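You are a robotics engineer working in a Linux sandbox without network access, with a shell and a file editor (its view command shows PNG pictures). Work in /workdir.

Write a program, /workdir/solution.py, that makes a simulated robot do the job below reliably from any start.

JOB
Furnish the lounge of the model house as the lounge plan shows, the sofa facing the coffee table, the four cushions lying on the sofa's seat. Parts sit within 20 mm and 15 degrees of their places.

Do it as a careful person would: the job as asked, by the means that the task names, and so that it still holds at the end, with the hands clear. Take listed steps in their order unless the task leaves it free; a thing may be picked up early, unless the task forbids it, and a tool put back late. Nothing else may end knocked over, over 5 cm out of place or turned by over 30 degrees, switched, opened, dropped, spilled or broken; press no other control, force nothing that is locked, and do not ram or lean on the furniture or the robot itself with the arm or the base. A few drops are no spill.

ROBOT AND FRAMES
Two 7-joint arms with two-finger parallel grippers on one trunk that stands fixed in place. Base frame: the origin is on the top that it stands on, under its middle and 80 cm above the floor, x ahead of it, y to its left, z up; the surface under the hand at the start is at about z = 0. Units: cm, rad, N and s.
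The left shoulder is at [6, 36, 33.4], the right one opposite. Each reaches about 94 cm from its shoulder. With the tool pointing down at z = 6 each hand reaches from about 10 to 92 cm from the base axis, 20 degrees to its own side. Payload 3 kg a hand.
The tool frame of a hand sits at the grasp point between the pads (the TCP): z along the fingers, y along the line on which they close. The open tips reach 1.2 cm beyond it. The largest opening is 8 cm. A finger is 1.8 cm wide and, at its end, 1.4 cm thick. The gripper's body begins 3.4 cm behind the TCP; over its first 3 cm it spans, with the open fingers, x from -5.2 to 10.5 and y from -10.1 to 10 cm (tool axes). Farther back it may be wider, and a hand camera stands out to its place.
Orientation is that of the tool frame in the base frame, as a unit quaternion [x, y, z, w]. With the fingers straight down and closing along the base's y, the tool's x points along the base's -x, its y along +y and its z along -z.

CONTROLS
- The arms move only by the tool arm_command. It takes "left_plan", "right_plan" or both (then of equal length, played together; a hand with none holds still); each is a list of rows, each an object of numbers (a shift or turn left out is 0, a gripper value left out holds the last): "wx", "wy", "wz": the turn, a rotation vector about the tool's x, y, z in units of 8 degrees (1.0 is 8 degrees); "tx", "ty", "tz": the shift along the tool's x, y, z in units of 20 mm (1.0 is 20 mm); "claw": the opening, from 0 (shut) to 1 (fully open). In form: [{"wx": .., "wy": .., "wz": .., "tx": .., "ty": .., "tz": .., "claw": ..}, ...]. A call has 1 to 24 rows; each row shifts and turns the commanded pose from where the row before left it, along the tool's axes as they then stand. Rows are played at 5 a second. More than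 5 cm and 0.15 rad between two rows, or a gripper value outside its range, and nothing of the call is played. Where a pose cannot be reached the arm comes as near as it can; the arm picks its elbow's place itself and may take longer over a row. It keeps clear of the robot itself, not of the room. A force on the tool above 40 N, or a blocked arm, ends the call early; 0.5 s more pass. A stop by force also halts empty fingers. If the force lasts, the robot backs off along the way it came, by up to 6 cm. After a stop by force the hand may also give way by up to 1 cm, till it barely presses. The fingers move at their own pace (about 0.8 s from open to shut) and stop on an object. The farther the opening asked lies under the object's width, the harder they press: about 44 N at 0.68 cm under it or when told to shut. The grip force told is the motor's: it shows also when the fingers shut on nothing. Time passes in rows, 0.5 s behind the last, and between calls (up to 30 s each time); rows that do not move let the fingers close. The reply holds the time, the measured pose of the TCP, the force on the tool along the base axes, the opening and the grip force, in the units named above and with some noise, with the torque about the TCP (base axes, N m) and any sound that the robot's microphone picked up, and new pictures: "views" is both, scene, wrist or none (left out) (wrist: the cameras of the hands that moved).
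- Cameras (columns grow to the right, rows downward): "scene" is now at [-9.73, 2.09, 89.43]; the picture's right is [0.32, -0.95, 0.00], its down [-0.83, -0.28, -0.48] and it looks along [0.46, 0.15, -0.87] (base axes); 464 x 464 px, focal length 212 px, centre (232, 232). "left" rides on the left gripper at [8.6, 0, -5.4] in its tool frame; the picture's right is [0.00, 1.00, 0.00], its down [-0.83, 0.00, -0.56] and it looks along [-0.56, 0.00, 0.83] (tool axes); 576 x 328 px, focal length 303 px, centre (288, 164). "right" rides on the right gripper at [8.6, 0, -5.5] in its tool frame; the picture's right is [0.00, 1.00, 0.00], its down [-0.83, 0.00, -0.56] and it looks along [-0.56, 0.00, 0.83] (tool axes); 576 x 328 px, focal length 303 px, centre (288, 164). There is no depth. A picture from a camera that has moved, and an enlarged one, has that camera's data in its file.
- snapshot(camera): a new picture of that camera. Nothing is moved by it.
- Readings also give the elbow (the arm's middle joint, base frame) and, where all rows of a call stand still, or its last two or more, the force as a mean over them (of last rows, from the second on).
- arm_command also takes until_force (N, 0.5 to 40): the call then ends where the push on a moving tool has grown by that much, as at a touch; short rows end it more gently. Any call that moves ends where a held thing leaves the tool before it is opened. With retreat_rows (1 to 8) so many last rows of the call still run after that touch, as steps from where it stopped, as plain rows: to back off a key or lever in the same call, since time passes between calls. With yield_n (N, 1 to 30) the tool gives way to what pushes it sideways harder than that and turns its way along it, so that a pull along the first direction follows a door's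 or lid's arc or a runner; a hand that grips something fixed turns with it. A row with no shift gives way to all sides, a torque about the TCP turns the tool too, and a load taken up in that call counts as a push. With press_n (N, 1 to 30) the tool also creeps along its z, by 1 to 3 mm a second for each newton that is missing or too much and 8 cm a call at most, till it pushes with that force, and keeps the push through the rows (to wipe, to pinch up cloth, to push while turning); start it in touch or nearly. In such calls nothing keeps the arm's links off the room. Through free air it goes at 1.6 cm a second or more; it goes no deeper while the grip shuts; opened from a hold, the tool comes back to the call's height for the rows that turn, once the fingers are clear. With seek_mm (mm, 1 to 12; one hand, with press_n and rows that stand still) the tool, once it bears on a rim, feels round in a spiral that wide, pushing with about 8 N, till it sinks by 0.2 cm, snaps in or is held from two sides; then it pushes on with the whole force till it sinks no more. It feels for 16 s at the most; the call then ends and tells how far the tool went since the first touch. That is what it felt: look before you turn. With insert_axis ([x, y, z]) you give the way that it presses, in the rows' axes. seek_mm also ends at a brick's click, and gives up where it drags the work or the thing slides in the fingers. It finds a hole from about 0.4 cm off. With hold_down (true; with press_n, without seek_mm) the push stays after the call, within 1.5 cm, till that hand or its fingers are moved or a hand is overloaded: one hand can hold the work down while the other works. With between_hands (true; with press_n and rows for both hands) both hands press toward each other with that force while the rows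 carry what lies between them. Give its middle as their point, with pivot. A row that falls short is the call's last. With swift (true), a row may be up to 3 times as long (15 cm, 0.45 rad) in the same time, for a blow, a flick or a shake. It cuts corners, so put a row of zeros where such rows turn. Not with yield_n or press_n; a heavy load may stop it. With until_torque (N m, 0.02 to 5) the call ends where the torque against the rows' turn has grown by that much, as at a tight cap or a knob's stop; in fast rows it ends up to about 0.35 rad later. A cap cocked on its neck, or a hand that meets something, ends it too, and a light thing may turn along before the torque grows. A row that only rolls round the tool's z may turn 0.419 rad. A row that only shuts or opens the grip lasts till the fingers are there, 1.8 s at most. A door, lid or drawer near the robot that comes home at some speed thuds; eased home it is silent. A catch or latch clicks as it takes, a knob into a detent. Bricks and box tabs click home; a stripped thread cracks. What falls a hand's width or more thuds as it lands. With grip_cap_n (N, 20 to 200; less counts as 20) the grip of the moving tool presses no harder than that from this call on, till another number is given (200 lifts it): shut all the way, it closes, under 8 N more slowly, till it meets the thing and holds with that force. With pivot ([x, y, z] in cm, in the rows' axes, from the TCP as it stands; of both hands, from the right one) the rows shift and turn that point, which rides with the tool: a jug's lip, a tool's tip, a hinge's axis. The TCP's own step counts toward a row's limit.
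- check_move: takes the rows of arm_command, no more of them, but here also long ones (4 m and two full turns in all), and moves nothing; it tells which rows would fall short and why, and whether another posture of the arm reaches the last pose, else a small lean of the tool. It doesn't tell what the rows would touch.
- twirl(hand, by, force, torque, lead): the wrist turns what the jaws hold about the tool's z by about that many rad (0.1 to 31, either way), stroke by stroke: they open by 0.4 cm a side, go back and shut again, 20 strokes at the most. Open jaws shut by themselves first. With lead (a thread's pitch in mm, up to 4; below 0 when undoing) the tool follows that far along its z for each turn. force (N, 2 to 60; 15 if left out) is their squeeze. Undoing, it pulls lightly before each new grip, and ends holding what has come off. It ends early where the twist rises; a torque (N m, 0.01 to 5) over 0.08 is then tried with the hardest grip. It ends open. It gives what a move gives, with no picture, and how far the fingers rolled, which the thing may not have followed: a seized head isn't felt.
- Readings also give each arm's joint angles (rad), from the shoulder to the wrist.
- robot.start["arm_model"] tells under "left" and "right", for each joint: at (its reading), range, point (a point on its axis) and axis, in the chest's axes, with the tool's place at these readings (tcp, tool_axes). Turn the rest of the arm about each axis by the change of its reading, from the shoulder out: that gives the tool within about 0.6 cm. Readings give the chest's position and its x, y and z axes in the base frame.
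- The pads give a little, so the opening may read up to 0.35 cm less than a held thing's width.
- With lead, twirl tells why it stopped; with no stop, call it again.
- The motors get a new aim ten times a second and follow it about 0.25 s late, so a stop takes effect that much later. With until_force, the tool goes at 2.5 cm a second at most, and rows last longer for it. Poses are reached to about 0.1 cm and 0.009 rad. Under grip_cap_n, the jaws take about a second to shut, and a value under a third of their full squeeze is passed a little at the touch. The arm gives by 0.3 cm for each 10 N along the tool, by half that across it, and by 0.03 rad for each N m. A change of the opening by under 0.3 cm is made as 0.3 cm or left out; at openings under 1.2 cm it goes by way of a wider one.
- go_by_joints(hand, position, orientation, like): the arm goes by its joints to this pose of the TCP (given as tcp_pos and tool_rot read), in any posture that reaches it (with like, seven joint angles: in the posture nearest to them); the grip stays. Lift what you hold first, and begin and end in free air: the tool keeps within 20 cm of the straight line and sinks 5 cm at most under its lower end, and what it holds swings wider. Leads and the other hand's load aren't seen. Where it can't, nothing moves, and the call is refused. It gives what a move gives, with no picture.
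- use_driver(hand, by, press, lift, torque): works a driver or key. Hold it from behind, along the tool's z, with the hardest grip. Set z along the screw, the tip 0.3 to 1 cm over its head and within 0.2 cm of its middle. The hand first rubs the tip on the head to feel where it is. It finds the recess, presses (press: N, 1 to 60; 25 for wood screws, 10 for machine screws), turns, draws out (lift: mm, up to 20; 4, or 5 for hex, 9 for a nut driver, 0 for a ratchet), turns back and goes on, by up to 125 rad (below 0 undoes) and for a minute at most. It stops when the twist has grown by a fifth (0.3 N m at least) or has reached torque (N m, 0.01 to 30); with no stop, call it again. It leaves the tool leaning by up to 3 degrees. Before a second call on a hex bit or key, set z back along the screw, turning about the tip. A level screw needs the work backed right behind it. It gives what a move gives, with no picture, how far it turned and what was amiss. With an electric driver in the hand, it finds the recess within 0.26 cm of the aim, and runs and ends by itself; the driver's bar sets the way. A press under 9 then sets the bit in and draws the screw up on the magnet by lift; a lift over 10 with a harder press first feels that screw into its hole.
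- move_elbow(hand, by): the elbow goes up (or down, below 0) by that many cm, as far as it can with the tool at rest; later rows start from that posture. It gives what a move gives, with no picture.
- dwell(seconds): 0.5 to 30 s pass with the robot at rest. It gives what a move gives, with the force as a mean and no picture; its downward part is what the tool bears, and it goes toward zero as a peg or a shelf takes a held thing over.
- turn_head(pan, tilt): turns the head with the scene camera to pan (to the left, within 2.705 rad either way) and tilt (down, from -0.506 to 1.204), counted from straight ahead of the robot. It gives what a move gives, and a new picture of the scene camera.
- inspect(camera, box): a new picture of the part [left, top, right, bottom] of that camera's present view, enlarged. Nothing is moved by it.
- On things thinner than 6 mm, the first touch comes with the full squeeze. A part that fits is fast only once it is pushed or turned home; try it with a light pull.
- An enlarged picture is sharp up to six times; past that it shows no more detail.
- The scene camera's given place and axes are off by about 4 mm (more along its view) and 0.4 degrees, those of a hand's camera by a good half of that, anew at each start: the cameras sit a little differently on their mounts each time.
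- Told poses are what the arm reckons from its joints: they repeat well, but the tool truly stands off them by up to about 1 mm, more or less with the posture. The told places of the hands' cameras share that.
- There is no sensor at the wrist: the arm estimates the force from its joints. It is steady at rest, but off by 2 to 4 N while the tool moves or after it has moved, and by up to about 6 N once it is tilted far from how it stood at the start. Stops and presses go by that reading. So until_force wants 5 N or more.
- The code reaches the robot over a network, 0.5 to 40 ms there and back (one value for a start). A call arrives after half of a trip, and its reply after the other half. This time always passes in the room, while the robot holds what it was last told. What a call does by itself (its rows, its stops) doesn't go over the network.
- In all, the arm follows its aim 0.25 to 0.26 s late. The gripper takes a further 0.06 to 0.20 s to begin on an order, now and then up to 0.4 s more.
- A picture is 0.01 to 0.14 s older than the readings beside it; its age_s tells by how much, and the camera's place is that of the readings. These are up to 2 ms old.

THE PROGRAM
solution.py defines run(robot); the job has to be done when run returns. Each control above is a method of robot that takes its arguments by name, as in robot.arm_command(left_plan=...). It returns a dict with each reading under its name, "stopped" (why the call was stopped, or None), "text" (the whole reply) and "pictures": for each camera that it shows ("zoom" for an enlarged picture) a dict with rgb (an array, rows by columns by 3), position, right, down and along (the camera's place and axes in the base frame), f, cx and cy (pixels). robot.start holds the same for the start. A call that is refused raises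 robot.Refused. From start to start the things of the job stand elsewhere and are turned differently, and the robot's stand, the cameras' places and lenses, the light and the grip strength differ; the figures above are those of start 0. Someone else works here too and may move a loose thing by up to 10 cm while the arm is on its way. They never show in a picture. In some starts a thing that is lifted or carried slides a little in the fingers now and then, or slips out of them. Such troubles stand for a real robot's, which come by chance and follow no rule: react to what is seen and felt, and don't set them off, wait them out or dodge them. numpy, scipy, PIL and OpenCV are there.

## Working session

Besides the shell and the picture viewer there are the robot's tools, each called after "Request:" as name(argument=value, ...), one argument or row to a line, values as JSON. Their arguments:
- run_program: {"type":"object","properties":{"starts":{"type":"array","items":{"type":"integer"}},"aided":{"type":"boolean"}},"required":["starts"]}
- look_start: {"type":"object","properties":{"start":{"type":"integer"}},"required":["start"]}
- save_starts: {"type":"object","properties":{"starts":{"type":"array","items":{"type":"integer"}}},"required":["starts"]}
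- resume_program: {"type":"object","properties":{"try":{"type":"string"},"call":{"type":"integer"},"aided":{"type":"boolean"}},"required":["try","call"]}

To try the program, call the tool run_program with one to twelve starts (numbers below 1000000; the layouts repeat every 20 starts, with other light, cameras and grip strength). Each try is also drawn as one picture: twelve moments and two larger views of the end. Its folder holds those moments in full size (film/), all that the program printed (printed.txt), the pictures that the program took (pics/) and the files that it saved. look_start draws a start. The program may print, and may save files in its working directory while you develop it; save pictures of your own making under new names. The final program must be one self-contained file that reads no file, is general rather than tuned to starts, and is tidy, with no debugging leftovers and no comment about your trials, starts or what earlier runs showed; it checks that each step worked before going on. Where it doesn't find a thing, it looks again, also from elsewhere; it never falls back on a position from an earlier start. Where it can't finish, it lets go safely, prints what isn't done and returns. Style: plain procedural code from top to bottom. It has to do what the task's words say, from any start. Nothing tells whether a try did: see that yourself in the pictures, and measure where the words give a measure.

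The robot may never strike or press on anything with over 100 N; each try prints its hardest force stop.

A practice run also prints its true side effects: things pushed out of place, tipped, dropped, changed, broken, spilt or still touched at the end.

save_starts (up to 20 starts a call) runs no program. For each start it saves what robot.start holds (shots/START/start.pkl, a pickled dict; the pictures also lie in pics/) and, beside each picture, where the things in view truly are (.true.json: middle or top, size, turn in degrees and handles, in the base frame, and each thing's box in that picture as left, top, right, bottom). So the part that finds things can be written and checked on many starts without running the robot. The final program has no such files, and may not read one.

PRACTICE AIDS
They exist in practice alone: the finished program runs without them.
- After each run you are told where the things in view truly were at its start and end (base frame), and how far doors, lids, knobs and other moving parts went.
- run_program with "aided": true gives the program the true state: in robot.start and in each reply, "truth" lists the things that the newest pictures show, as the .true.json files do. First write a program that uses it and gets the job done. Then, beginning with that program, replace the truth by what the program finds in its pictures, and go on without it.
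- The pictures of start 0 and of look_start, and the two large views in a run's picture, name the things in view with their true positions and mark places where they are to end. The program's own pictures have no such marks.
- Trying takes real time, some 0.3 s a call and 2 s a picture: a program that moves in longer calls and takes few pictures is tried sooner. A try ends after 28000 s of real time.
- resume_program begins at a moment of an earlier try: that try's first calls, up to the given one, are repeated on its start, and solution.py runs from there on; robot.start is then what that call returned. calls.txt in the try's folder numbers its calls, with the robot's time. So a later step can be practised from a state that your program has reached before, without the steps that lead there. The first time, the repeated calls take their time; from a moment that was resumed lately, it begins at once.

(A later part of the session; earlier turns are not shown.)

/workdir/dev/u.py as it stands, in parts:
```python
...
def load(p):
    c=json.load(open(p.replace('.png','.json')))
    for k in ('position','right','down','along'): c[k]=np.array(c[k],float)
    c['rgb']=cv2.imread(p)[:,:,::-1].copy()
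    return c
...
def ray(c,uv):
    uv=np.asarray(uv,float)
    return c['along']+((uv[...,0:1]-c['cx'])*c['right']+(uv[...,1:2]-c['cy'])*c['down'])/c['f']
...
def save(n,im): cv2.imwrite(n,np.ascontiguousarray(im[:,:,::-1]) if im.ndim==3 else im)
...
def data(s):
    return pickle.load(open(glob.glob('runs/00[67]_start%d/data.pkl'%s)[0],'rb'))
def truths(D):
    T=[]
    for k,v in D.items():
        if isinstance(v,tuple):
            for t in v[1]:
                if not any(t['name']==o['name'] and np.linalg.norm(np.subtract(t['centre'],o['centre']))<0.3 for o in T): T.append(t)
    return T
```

View /workdir/v/a.png

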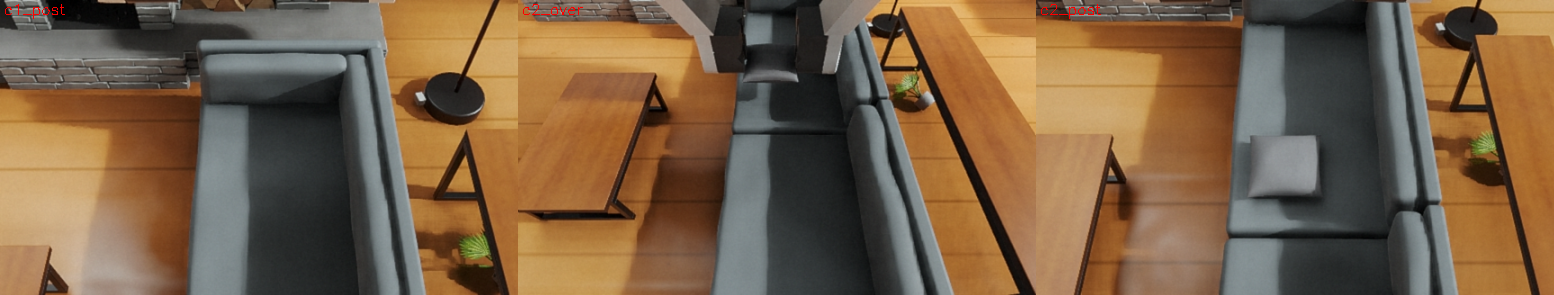

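```bash
cd /workdir && ls && ls dev runs && cat dev/u.py && cat dev/lib1.py && cat dev/up.py dev/mont.py
```

```text
dev
pics
runs
shots
show_true.py
solution.py
start0
v
dev:
hand.py
lib0.py
lib1.py
mont.py
plan.py
u.py
up.py

runs:
002_start1
003_start1
004_start0
004_start2
004_start3
004_start4
005_start1
006_start0
006_start1
006_start2
006_start3
006_start4
006_start5
006_start6
006_start7
006_start8
006_start9
007_start10
007_start11
007_start12
007_start13
007_start14
007_start15
007_start16
007_start17
007_start18
007_start19
008_start1
import json,cv2,numpy as np,pickle
def load(p):
    c=json.load(open(p.replace('.png','.json')))
    for k in ('position','right','down','along'): c[k]=np.array(c[k],float)
    c['rgb']=cv2.imread(p)[:,:,::-1].copy()
    return c
def proj(c,P):
    d=np.asarray(P,float)-c['position']; z=d@c['along']
    return np.stack([c['cx']+c['f']*(d@c['right'])/z,c['cy']+c['f']*(d@c['down'])/z],-1)
def ray(c,uv):
    uv=np.asarray(uv,float)
    return c['along']+((uv[...,0:1]-c['cx'])*c['right']+(uv[...,1:2]-c['cy'])*c['down'])/c['f']
def onz(c,uv,z):
    d=ray(c,uv); return c['position']+d*((z-c['position'][2])/d[...,2:3])
def warp(c,O,U,V,w,h,res):
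    i,j=np.meshgrid(np.arange(int(w/res)),np.arange(int(h/res)))
    P=np.array(O)+i[...,None]*res*np.array(U)+j[...,None]*res*np.array(V)
    uv=(proj(c,P)-0.5).astype(np.float32)
    return cv2.remap(c['rgb'],uv[...,0],uv[...,1],cv2.INTER_CUBIC)
def save(n,im): cv2.imwrite(n,np.ascontiguousarray(im[:,:,::-1]) if im.ndim==3 else im)
def boxlines(im,c,lo,hi,sc=1,col=(255,0,255)):
    C=np.array([[x,y,z] for x in (lo[0],hi[0]) for y in (lo[1],hi[1]) for z in (lo[2],hi[2])])
    if ((C-c['position'])@c['along']).min()<1: return
    uv=proj(c,C)*sc
    for a in range(8):
        for b in (1,2,4):
            if not a&b: cv2.line(im,tuple(np.int32(uv[a]*16)),tuple(np.int32(uv[a|b]*16)),col,1,cv2.LINE_AA,4)
import glob
def data(s):
    return pickle.load(open(glob.glob('runs/00[67]_start%d/data.pkl'%s)[0],'rb'))
def truths(D):
    T=[]
    for k,v in D.items():
        if isinstance(v,tuple):
            for t in v[1]:
                if not any(t['name']==o['name'] and np.linalg.norm(np.subtract(t['centre'],o['centre']))<0.3 for o in T): T.append(t)
    return T
import numpy as np, cv2, pickle
from scipy.spatial.transform import Rotation as Rot
CAM=np.array([8.6,0,-5.45]); ALONG=np.array([-0.561,0,0.828])
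class S: pass
st=S(); D={}
def pose(h): return np.array(st.r[h+'_tcp_pos'],float), Rot.from_quat(st.r[h+'_tool_rot'])
def down(yaw=0.0,pitch=0.0):
    return Rot.from_euler('z',yaw,degrees=True)*Rot.from_euler('y',pitch,degrees=True)*Rot.from_quat([0,1,0,0])
def go(h,q,Q,step=4.0,claw=None,quiet=True,**kw):
    q=np.array(q,float)
    while True:
        p,R=pose(h)
        rv=(R.inv()*Q).as_rotvec()
        n=int(max(1,np.ceil(np.linalg.norm(q-p)/step),np.ceil(np.linalg.norm(rv)/0.12)))
        rows=[]
        for i in range(min(n,24)):
            t=(R*Rot.from_rotvec(rv*i/n)).inv().apply((q-p)/n)/2.0; w=np.degrees(rv/n)/8
            rows.append({k:float(v) for k,v in zip('tx ty tz wx wy wz'.split(),[*t,*w])})
            if claw is not None: rows[-1]['claw']=claw/8
        st.r=st.robot.arm_command(**{h+'_plan':rows},**kw)
        if n<=24 or st.r['stopped']: break
    p,R=pose(h)
    if st.r['stopped'] or not quiet or np.linalg.norm(p-q)>0.3:
        print(' ',h,'err',np.round(p-q,2),np.round((R.inv()*Q).magnitude(),3),'w',st.r[h+'_gripper_width'],'F',st.r[h+'_contact_force'],st.r['stopped'])
def grip(h,w,cap=None,n=1):
    st.r=st.robot.arm_command(**{h+'_plan':[{'claw':w/8}]*n},**({'grip_cap_n':cap} if cap else {}))
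    print('  grip',w,'->',st.r[h+'_gripper_width'],st.r[h+'_grasp_force'],st.r['stopped'])
def proj(c,P):
    d=np.asarray(P,float)-c['position']; z=d@c['along']
    return np.stack([c['cx']+c['f']*(d@c['right'])/z,c['cy']+c['f']*(d@c['down'])/z],-1)
def shot(n,h,P=None,k=2,name=None):
    if P is None: r=st.robot.snapshot(camera=h); c=r['pictures'][h]
    else:
        p,R=pose(h); c=dict(position=p+R.apply(CAM),along=R.apply(ALONG),right=R.apply([0,1,0]),down=R.apply([-.828,0,-.561]),f=302.8,cx=288,cy=164)
        s=np.array([288,164])/k; m=np.clip(proj(c,P),s,[576,328]-s)
        r=st.robot.inspect(camera=h,box=[int(v) for v in (*(m-s),*(m+s))]); c=r['pictures']['zoom']
    D[n]=(c,r.get('truth'),{k:v for k,v in st.r.items() if k not in('pictures','truth','text')})
    pickle.dump(D,open('data.pkl','wb'))
    if name:
        for t in r.get('truth') or []:
            if name in t['name'] and (P is None or np.linalg.norm(np.subtract(t['centre'],P))<7): print('  ',n,t['name'][10:],t['centre'],t['yaw'],t['tilt'])
    return r
import sys,cv2,numpy as np
# up.py out scale cols files...  (file may have :r for 180 rotation)
out,sc,cols=sys.argv[1],float(sys.argv[2]),int(sys.argv[3])
ims=[]
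for f in sys.argv[4:]:
    rot=f.endswith(':r'); f=f[:-2] if rot else f
    im=cv2.imread(f)
    if rot: im=im[::-1,::-1]
    im=cv2.resize(im,None,fx=sc,fy=sc,interpolation=cv2.INTER_CUBIC)
    cv2.putText(im,'/'.join(f.split('/')[-3:]).replace('/pics',''),(3,12),0,0.4,(0,0,255),1)
    ims.append(im)
H=max(i.shape[0] for i in ims);W=max(i.shape[1] for i in ims)
rows=(len(ims)+cols-1)//cols
M=np.zeros((rows*H,cols*W,3),np.uint8)
for k,i in enumerate(ims): M[k//cols*H:k//cols*H+i.shape[0],k%cols*W:k%cols*W+i.shape[1]]=i
cv2.imwrite(out,M)
import sys; sys.path.insert(0,'dev')
from u import *
D=pickle.load(open(sys.argv[1]+'/data.pkl','rb')); sc=float(sys.argv[2]); cols=int(sys.argv[3]); ims=[]
for n in sys.argv[4:]:
    im=cv2.resize(D[n][0]['rgb'][::-1,::-1],None,fx=sc,fy=sc,interpolation=cv2.INTER_AREA if sc<1 else cv2.INTER_CUBIC); cv2.putText(im,n,(3,14),0,0.5,(255,0,0),1); ims.append(im)
while len(ims)%cols: ims.append(ims[0]*0)
save('v/a.png',np.vstack([np.hstack(ims[i:i+cols]) for i in range(0,len(ims),cols)]))
```

View /workdir/start0/pics/000_scene.png

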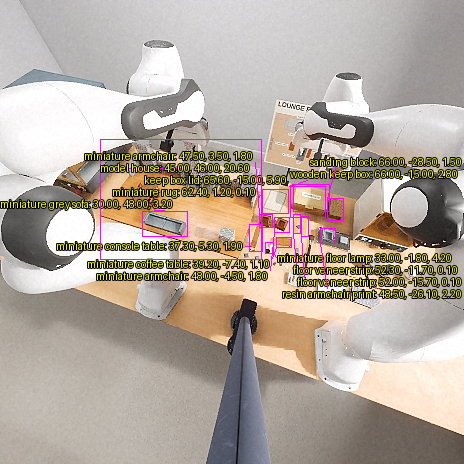

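```bash
cd /workdir && python3 dev/mont.py runs/006_start0 1 2 house plan s0 s1 s2 s3 s4 s5 && cp v/a.png v/a0.png && python3 dev/mont.py runs/008_start1 1 2 lamp_pre lamp_grip sofa_pre coffee_pre console_pre palm_pre c1_pre end
```

```text
Traceback (most recent call last):
  File "/workdir/dev/mont.py", line 7, in <module>
    save('v/a.png',np.vstack([np.hstack(ims[i:i+cols]) for i in range(0,len(ims),cols)]))
                              ~~~~~~~~~^^^^^^^^^^^^^^^
ValueError: all the input array dimensions except for the concatenation axis must match exactly, but along dimension 0, the array at index 0 has size 328 and the array at index 1 has size 464
```

View /workdir/v/a0.png

```text
The path /workdir/v/a0.png does not exist. Please provide a valid path.
```

View /workdir/v/a.png

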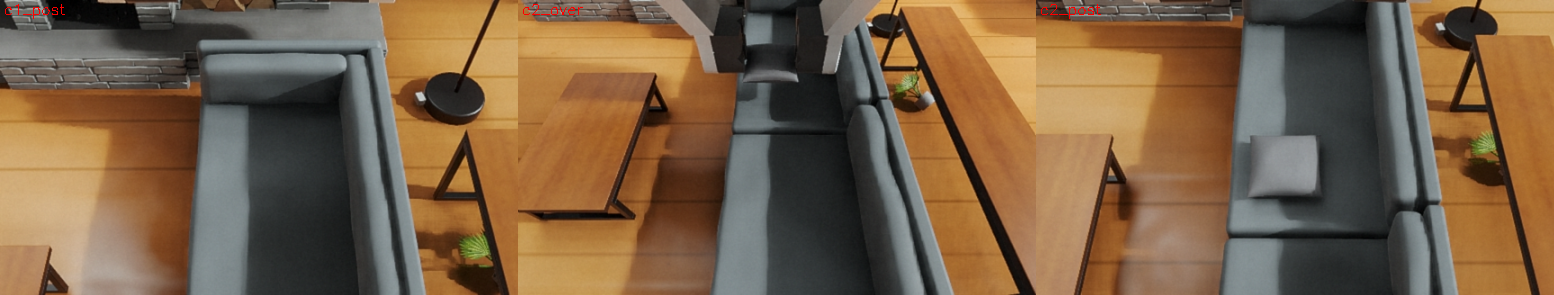

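```bash
cd /workdir && cat > dev/mont.py <<'E'
import sys; sys.path.insert(0,'dev')
from u import *
D=pickle.load(open(sys.argv[1]+'/data.pkl','rb')); sc=float(sys.argv[2]); cols=int(sys.argv[3]); ims=[]
for n in sys.argv[4:]:
    im=cv2.resize(D[n][0]['rgb'][::-1,::-1],None,fx=sc,fy=sc,interpolation=cv2.INTER_AREA if sc<1 else cv2.INTER_CUBIC); cv2.putText(im,n,(3,14),0,0.5,(255,0,0),1); ims.append(im)
save('v/a.png',tile(ims,cols))
E
cat >> dev/u.py <<'E'
def tile(ims,cols):
    ims=[i if i.ndim==3 else np.dstack([i]*3) for i in ims]
    H=max(i.shape[0] for i in ims);W=max(i.shape[1] for i in ims)
    M=np.zeros(((len(ims)+cols-1)//cols*H,cols*W,3),np.uint8)
    for k,i in enumerate(ims): M[k//cols*H:k//cols*H+i.shape[0],k%cols*W:k%cols*W+i.shape[1]]=i
    return M
E
python3 dev/mont.py runs/006_start0 1 3 house plan s0 s1 s2 s3 s4 s5 h0 && cp v/a.png v/a0.png && python3 dev/mont.py runs/008_start1 0.9 3 lamp_pre lamp_grip sofa_pre coffee_pre console_pre palm_pre c1_pre palm_held end; python3 - <<'E'
import sys; sys.path.insert(0,'dev')
from u import *
D=data(0)
for t in truths(D): print(t)
c=D['s0'][0]; print({k:v for k,v in c.items() if k!='rgb'}); print(D['s0'][2])
E
```

```text
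{'name': 'miniature grey sofa', 'centre': [30.0, 48.0, 3.2], 'size': [5.8, 19.4, 3.9], 'yaw': 0.0, 'tilt': 0, 'foot_top_z': [1.2, 5.2]}
{'name': 'miniature cushion', 'centre': [27.7, 7.0, 0.4], 'size': [2.1, 2.1, 0.8], 'yaw': -67.0, 'tilt': 0, 'foot_top_z': [0.0, 0.8]}
{'name': 'miniature cushion', 'centre': [37.6, -14.3, 0.4], 'size': [2.1, 2.1, 0.8], 'yaw': 25.0, 'tilt': 0, 'foot_top_z': [0.0, 0.8]}
{'name': 'miniature cushion', 'centre': [28.0, 1.9, 0.4], 'size': [2.1, 2.1, 0.8], 'yaw': 118.0, 'tilt': 0, 'foot_top_z': [0.0, 0.8]}
{'name': 'miniature cushion', 'centre': [50.0, -13.0, 0.5], 'size': [2.1, 2.1, 0.8], 'yaw': 49.0, 'tilt': 11, 'foot_top_z': [-0.2, 1.2]}
{'name': 'miniature console table', 'centre': [37.3, 5.3, 1.9], 'size': [2.4, 12.4, 3.7], 'yaw': -90.0, 'tilt': 0, 'foot_top_z': [0.0, 3.7]}
{'name': 'miniature potted palm', 'centre': [22.1, -0.2, 1.1], 'size': [2.1, 1.7, 2.1], 'yaw': -141.0, 'tilt': 0, 'foot_top_z': [0.0, 2.1]}
{'name': 'miniature floor lamp', 'centre': [33.0, -1.8, 4.2], 'size': [2.2, 2.2, 8.3], 'yaw': -157.0, 'tilt': 0, 'foot_top_z': [0.0, 8.3]}
{'name': 'miniature coffee table', 'centre': [39.2, -7.4, 1.1], 'size': [3.8, 6.8, 2.1], 'yaw': 11.0, 'tilt': 0, 'foot_top_z': [0.0, 2.1]}
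{'name': 'curing box door', 'centre': [51.0, -49.6, 15.2], 'handles': [[48.2, -57.8, 15.5]], 'moves': 'turns', 'axis': [0.0, 0.0, -1.0], 'pivot': [51.1, -37.9, 10.0], 'now': 0.0, 'shut_open': [0.0, 115.0]}
{'name': 'miniature box tree', 'centre': [59.7, 36.3, 12.8], 'size': [1.1, 1.1, 1.2], 'yaw': -90.0, 'tilt': 0, 'foot_top_z': [12.2, 13.4]}
{'name': 'miniature armchair', 'centre': [48.0, -4.5, 1.8], 'size': [4.6, 5.4, 3.6], 'yaw': -10.0, 'tilt': 0, 'foot_top_z': [0.0, 3.6]}
{'name': 'floor veneer strip', 'centre': [52.3, -11.7, 0.1], 'size': [11.0, 2.1, 0.2], 'yaw': 4.0, 'tilt': 0, 'foot_top_z': [0.0, 0.2]}
{'name': 'floor veneer strip', 'centre': [52.0, -15.7, 0.1], 'size': [11.0, 2.1, 0.2], 'yaw': 2.0, 'tilt': 0, 'foot_top_z': [0.0, 0.2]}
{'name': 'keep box lid', 'centre': [65.6, -15.0, 5.9], 'handles': [[58.8, -15.0, 5.9]], 'moves': 'turns', 'axis': [0.0, 1.0, 0.0], 'pivot': [72.1, -15.0, 5.5], 'now': -0.0, 'shut_open': [0.0, 105.0]}
{'name': 'miniature armchair', 'centre': [47.5, 3.5, 1.8], 'size': [4.6, 5.4, 3.6], 'yaw': 5.0, 'tilt': 0, 'foot_top_z': [0.0, 3.6]}
{'name': 'soft dusting brush', 'centre': [37.5, -19.6, 0.5], 'size': [20.0, 2.6, 1.1], 'yaw': -1.0, 'tilt': 0, 'foot_top_z': [0.0, 1.1]}
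{'name': 'resin armchair print', 'centre': [48.5, -26.1, 2.2], 'size': [4.6, 5.4, 3.6], 'yaw': 0.0, 'tilt': 0, 'foot_top_z': [0.4, 4.0]}
{'name': 'miniature vase', 'centre': [33.5, -7.0, 0.9], 'size': [1.0, 1.0, 1.7], 'yaw': -90.0, 'tilt': 0, 'foot_top_z': [0.0, 1.7]}
{'name': 'miniature fruit bowl', 'centre': [33.5, -10.5, 0.4], 'size': [1.8, 1.8, 0.8], 'yaw': -90.0, 'tilt': 0, 'foot_top_z': [0.0, 0.8]}
{'name': 'wooden keep box', 'centre': [66.0, -15.0, 2.8], 'size': [16.0, 12.0, 5.5], 'yaw': -90.0, 'tilt': 0, 'foot_top_z': [0.0, 5.5]}
{'name': 'miniature book', 'centre': [28.6, -8.7, 0.2], 'size': [1.2, 1.6, 0.4], 'yaw': -80.0, 'tilt': 0, 'foot_top_z': [0.0, 0.4]}
{'name': 'miniature book', 'centre': [28.0, -11.4, 0.2], 'size': [1.2, 1.6, 0.4], 'yaw': -55.0, 'tilt': 0, 'foot_top_z': [0.0, 0.4]}
{'name': 'miniature book', 'centre': [28.0, -6.0, 0.2], 'size': [1.2, 1.6, 0.4], 'yaw': -105.0, 'tilt': 0, 'foot_top_z': [0.0, 0.4]}
{'name': 'miniature log', 'centre': [22.9, -14.0, 0.7], 'size': [1.0, 2.6, 0.6], 'yaw': -90.0, 'tilt': 0, 'foot_top_z': [0.4, 1.0]}
{'name': 'miniature log', 'centre': [23.8, -15.2, 0.7], 'size': [0.9, 2.6, 0.6], 'yaw': -90.0, 'tilt': 0, 'foot_top_z': [0.4, 1.0]}
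{'name': 'miniature log', 'centre': [23.2, -17.1, 0.7], 'size': [0.9, 2.6, 0.6], 'yaw': -90.0, 'tilt': 0, 'foot_top_z': [0.4, 1.0]}
{'name': 'log dish', 'centre': [23.5, -16.5, 0.7], 'size': [7.5, 5.5, 1.4], 'yaw': -90.0, 'tilt': 0, 'foot_top_z': [0.0, 1.4]}
{'name': 'miniature rug', 'centre': [62.4, 1.2, 0.1], 'corners': [[69.3, 5.8, 0.1], [55.4, 6.7, 0.1], [55.3, -3.2, 0.1], [69.2, -4.0, 0.1]], 'top_z': 0.3, 'own_corners': [[55.4, 6.7, 0.1], [55.3, -3.2, 0.1], [69.2, -4.0, 0.1], [69.3, 5.8, 0.1]], 'lies_open': 1.0}
{'name': 'model house', 'centre': [45.0, 46.0, 20.6], 'size': [72.0, 40.0, 41.2], 'yaw': -90.0, 'tilt': 0, 'foot_top_z': [0.0, 41.2]}
{'name': 'miniature log', 'centre': [58.7, 37.0, 4.4], 'size': [1.2, 2.8, 1.0], 'yaw': -90.0, 'tilt': 0, 'foot_top_z': [3.9, 5.0]}
{'name': 'miniature log', 'centre': [58.9, 37.8, 4.7], 'size': [1.4, 2.6, 1.0], 'yaw': -90.0, 'tilt': 0, 'foot_top_z': [4.1, 5.2]}
{'name': 'miniature log', 'centre': [59.0, 38.5, 4.4], 'size': [1.2, 2.6, 0.9], 'yaw': -90.0, 'tilt': 0, 'foot_top_z': [4.0, 4.9]}
{'name': 'miniature log', 'centre': [58.9, 37.0, 3.6], 'size': [1.4, 2.7, 1.0], 'yaw': -90.0, 'tilt': 0, 'foot_top_z': [3.2, 4.1]}
{'name': 'miniature log', 'centre': [58.7, 38.4, 3.5], 'size': [1.3, 2.6, 0.9], 'yaw': -90.0, 'tilt': 0, 'foot_top_z': [3.1, 4.0]}
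{'name': 'miniature log', 'centre': [59.0, 36.5, 3.4], 'size': [1.2, 2.8, 0.9], 'yaw': -90.0, 'tilt': 0, 'foot_top_z': [2.9, 3.8]}
{'name': 'miniature log', 'centre': [58.7, 37.7, 3.4], 'size': [1.2, 2.6, 1.0], 'yaw': -90.0, 'tilt': 0, 'foot_top_z': [2.9, 3.9]}
{'name': 'miniature log', 'centre': [58.9, 39.0, 3.4], 'size': [1.2, 2.7, 0.9], 'yaw': -90.0, 'tilt': 0, 'foot_top_z': [2.9, 3.8]}
{'name': 'miniature dining chair', 'centre': [39.0, 60.8, 3.5], 'size': [3.7, 2.5, 4.5], 'yaw': -90.0, 'tilt': 0, 'foot_top_z': [1.2, 5.7]}
{'position': array([ 43.12, -10.14,  32.21]), 'right': array([-0.0058,  1.    , -0.0034]), 'down': array([0.9852, 0.0063, 0.1715]), 'along': array([ 0.1715, -0.0023, -0.9852]), 'f': 302.8, 'cx': 288.0, 'cy': 164.0, 'age_s': 0.03}
{'stopped': None, 'taken': ''}
```

View /workdir/v/a0.png

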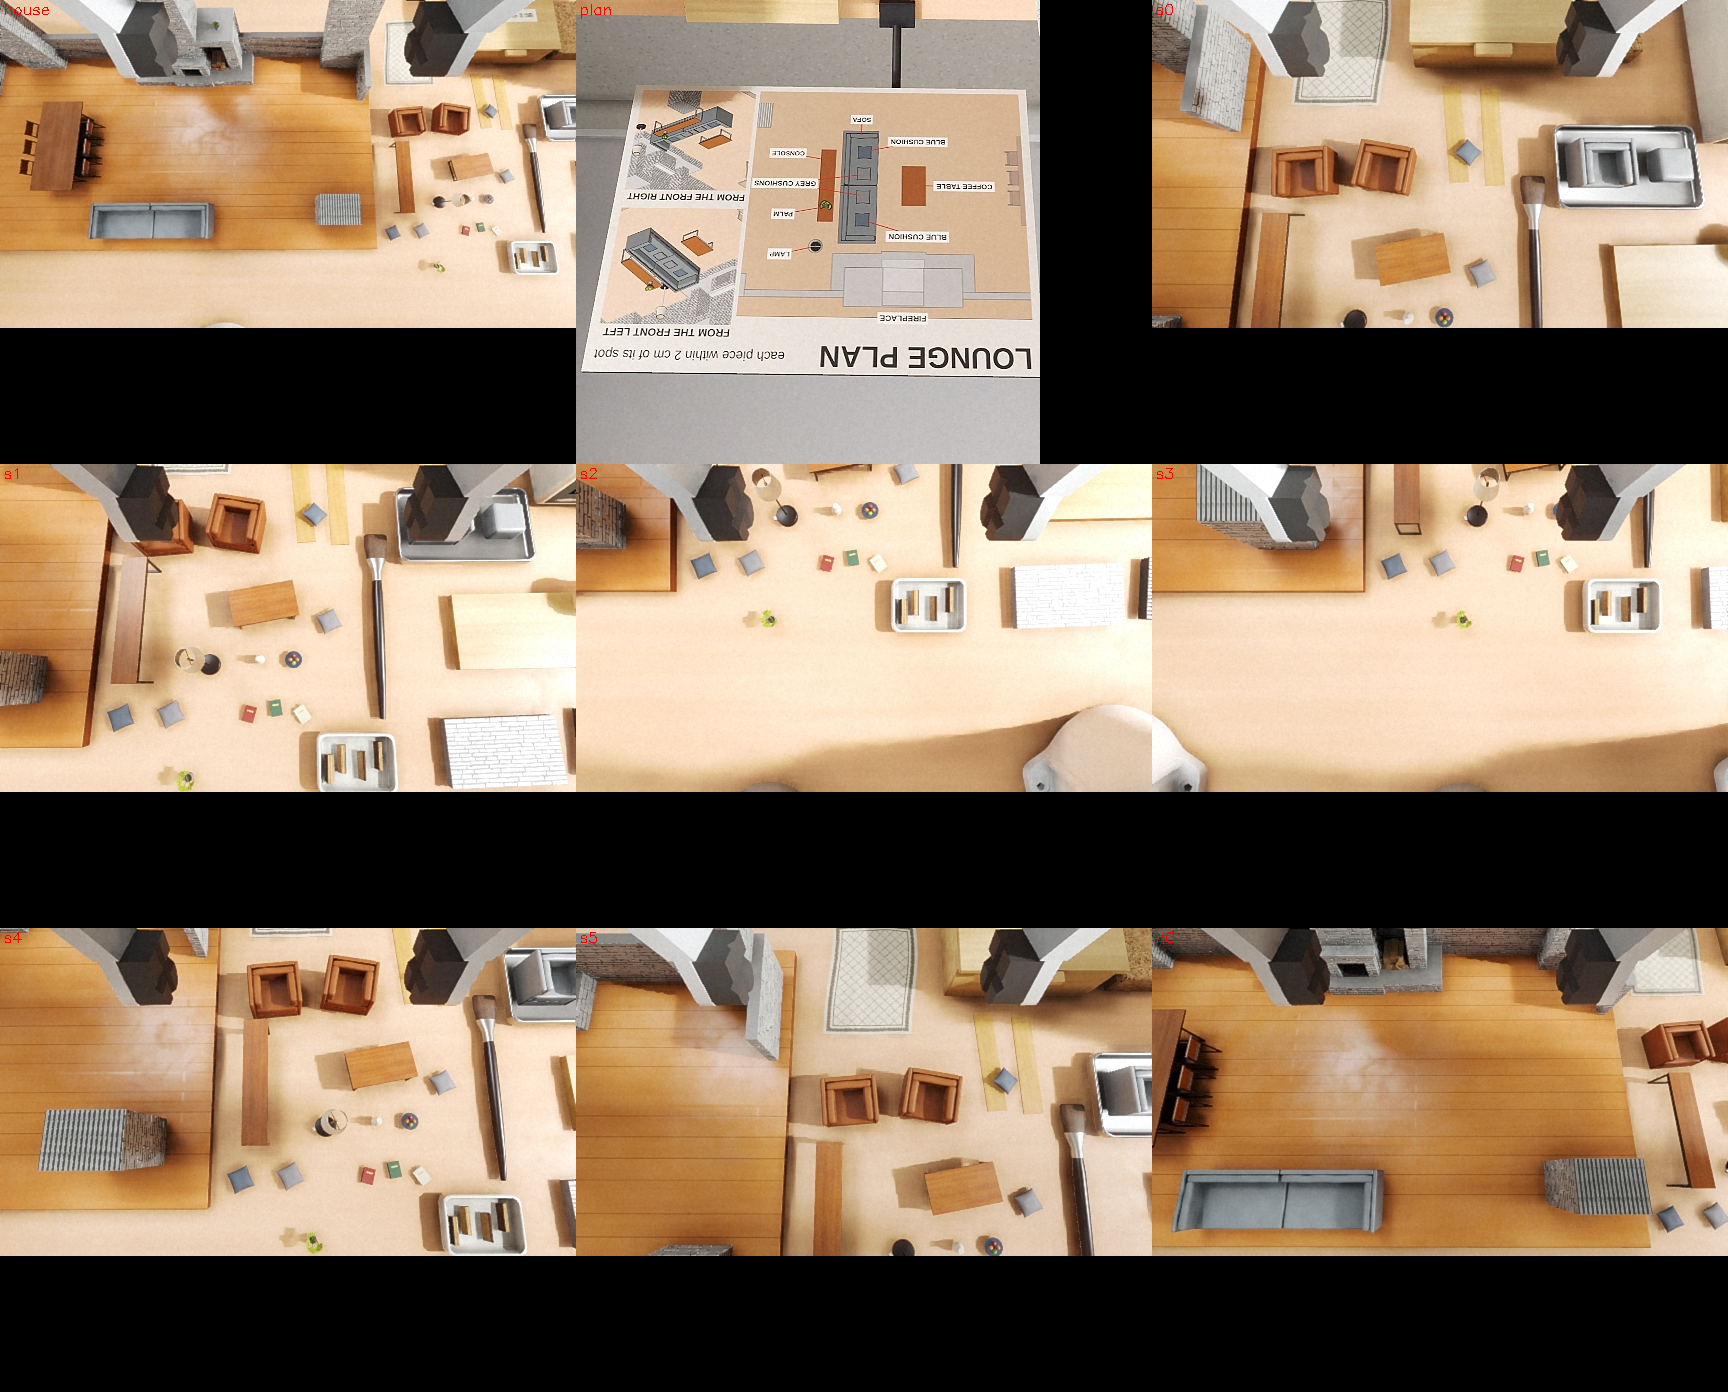

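View /workdir/v/a.png

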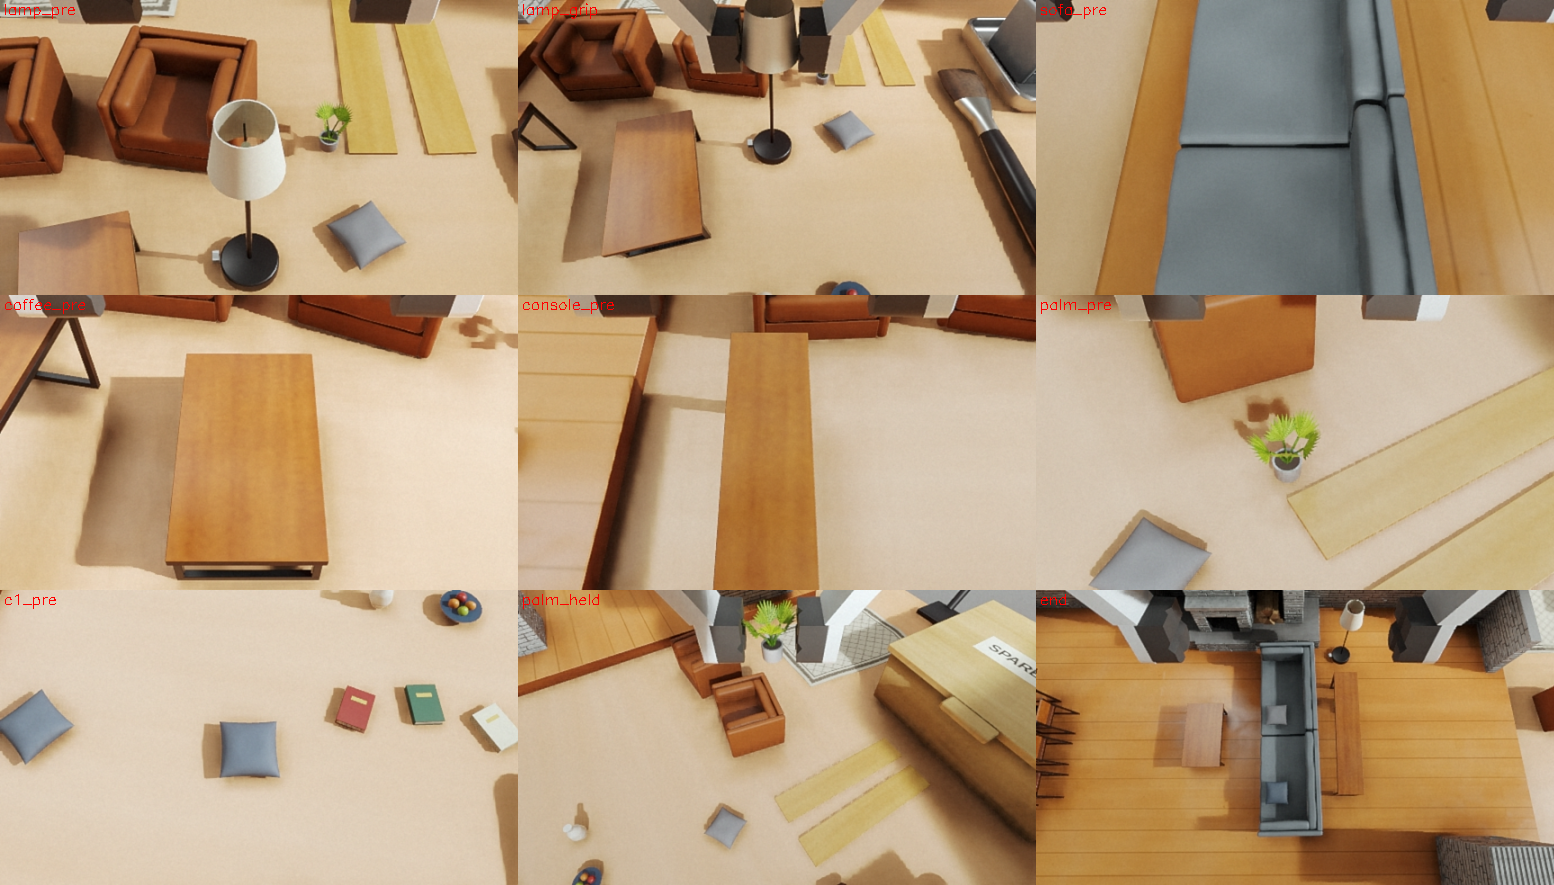

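```bash
cd /workdir && cat > dev/ba.py <<'E'
import sys; sys.path.insert(0,'dev')
from u import *
from scipy.optimize import least_squares
from scipy.spatial.transform import Rotation as Rot
def axes(c): return np.stack([c['right'],c['down'],c['along']],1)
def corrected(c,x):
    A=axes(c); B=A@Rot.from_rotvec(x[3:]).as_matrix()
    return dict(c,position=c['position']+A@x[:3],right=B[:,0],down=B[:,1],along=B[:,2])
def calib(views,verbose=False):
    sift=cv2.SIFT_create(2500,contrastThreshold=0.02)
    mask=np.full((328,576),255,np.uint8); mask[245:]=0
    F=[sift.detectAndCompute(cv2.cvtColor(v['rgb'],cv2.COLOR_RGB2GRAY),mask) for v in views]
    pairs=[]
    for i in range(len(views)):
        for j in range(i):
            m=[a for a,b in cv2.BFMatcher().knnMatch(F[i][1],F[j][1],k=2) if a.distance<0.75*b.distance]
            if len(m)<4: continue
            pairs.append((i,j,np.array([F[i][0][a.queryIdx].pt for a in m])+0.25,np.array([F[j][0][a.trainIdx].pt for a in m])+0.25))
    def res(x,full=False):
        C=[corrected(v,x) for v in views]; out=[]
        for i,j,a,b in pairs:
            ra,rb=ray(C[i],a),ray(C[j],b); n=np.cross(ra,rb); n/=np.linalg.norm(n,axis=1,keepdims=True)
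            out.append(n@(C[i]['position']-C[j]['position']))
        return out if full else np.concatenate(out+[x[:3]*0.1,x[3:]*6])
    r=res(np.zeros(6),True)
    pairs=[(i,j,a[abs(e)<1],b[abs(e)<1]) for (i,j,a,b),e in zip(pairs,r)]
    s=least_squares(res,np.zeros(6),loss='soft_l1',f_scale=0.05,x_scale=[1,1,1,.02,.02,.02])
    s=least_squares(res,s.x,loss='cauchy',f_scale=0.03,x_scale=[1,1,1,.02,.02,.02])
    if verbose: print([(i,j,len(a)) for i,j,a,b in pairs],np.median(abs(s.fun)))
    return s.x
if __name__=='__main__':
    X={}
    for s in range(20):
        D=data(s); V=[D[n][0] for n in 's0 s1 s2 s3 s4 s5 c0 h0'.split()]
        x=calib(V,s<2); X[s]=x
        print(s,D['hand'],np.round(x[:3],2),np.round(np.degrees(x[3:]),2),V[0]['f'])
    pickle.dump(X,open('dev/ba.pkl','wb'))
E
time python3 dev/ba.py
```

```text
[(1, 0, 21), (2, 0, 0), (2, 1, 38), (3, 0, 1), (3, 1, 27), (3, 2, 48), (4, 0, 9), (4, 1, 70), (4, 2, 23), (4, 3, 52), (5, 0, 84), (5, 1, 5), (5, 2, 0), (5, 3, 0), (5, 4, 19), (6, 0, 37), (6, 1, 31), (6, 2, 12), (6, 3, 14), (6, 4, 38), (6, 5, 82), (7, 0, 1), (7, 1, 0), (7, 2, 1), (7, 3, 4), (7, 4, 5), (7, 5, 3), (7, 6, 5)] 0.05536168152924595
0 left [ 0.11 -0.01  0.06] [-0.09  0.06  0.09] 302.8
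[(1, 0, 39), (2, 0, 4), (2, 1, 73), (3, 0, 1), (3, 1, 24), (3, 2, 48), (4, 0, 14), (4, 1, 61), (4, 2, 27), (4, 3, 44), (5, 0, 77), (5, 1, 20), (5, 2, 0), (5, 3, 1), (5, 4, 29), (6, 0, 102), (6, 1, 55), (6, 2, 29), (6, 3, 23), (6, 4, 39), (6, 5, 42), (7, 0, 0), (7, 1, 1), (7, 2, 0), (7, 3, 5), (7, 4, 1), (7, 5, 3), (7, 6, 4)] 0.04690193544122482
1 right [-0.24 -0.02 -0.46] [-0.27  0.01 -0.02] 302.8
2 right [ 0.11 -0.06  0.03] [ 0.31 -0.22  0.01] 302.8
3 left [ 0.13 -0.2  -0.35] [ 0.01 -0.06 -0.04] 302.8
4 right [-0.05 -0.05 -0.44] [-0.15  0.12 -0.26] 302.8
5 right [-0.27 -0.24 -0.39] [ 0.38 -0.02  0.14] 302.8
6 left [ 0.11 -0.07  0.05] [ 0.3  -0.03  0.04] 302.8
7 left [ 0.12 -0.07  0.06] [-0.08 -0.3  -0.13] 302.8
8 right [-0.14  0.12  0.41] [-0.06  0.1   0.02] 302.8
9 left [ 0.43  0.32 -0.22] [-0.1  -0.33  0.15] 302.8
10 left [-0.01 -0.21  0.06] [ 0.02 -0.01  0.21] 302.8
11 left [-0.06 -0.15 -0.62] [-0.18 -0.12 -0.06] 302.8
12 right [-0.25 -0.09 -0.07] [0.03 0.2  0.03] 302.8
13 right [ 0.12 -0.07 -0.01] [-0.02 -0.11  0.05] 302.8
14 right [-0.06  0.09 -0.06] [ 0.08 -0.25  0.14] 302.8
15 right [ 0.08  0.14 -0.19] [0.01 0.32 0.11] 302.8
16 right [-0.25  0.29 -0.35] [0.23 0.07 0.01] 302.8
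17 right [-0.25  0.34  0.19] [ 0.06  0.09 -0.05] 302.8
18 left [-0.05 -0.25  0.84] [-0.08  0.11  0.07] 302.8
19 left [ 0.04  0.26 -0.48] [ 0.02 -0.09  0.08] 302.8
real	0m9.803s
user	0m11.555s
sys	0m0.913s
```

```bash
cd /workdir && python3 - <<'E'
import sys; sys.path.insert(0,'dev')
from u import *
ims=[]
for s in (1,9,18,3):
    D=data(s); im=np.median([D[n][0]['rgb'] for n in 's0 s1 s2 s3 s4 s5 c0'.split()],0).astype(np.uint8)
    ims.append(cv2.resize(im[228:],None,fx=2.5,fy=2.5,interpolation=cv2.INTER_CUBIC))
save('v/a.png',tile(ims,1))
E
```

```text
(no output)
```

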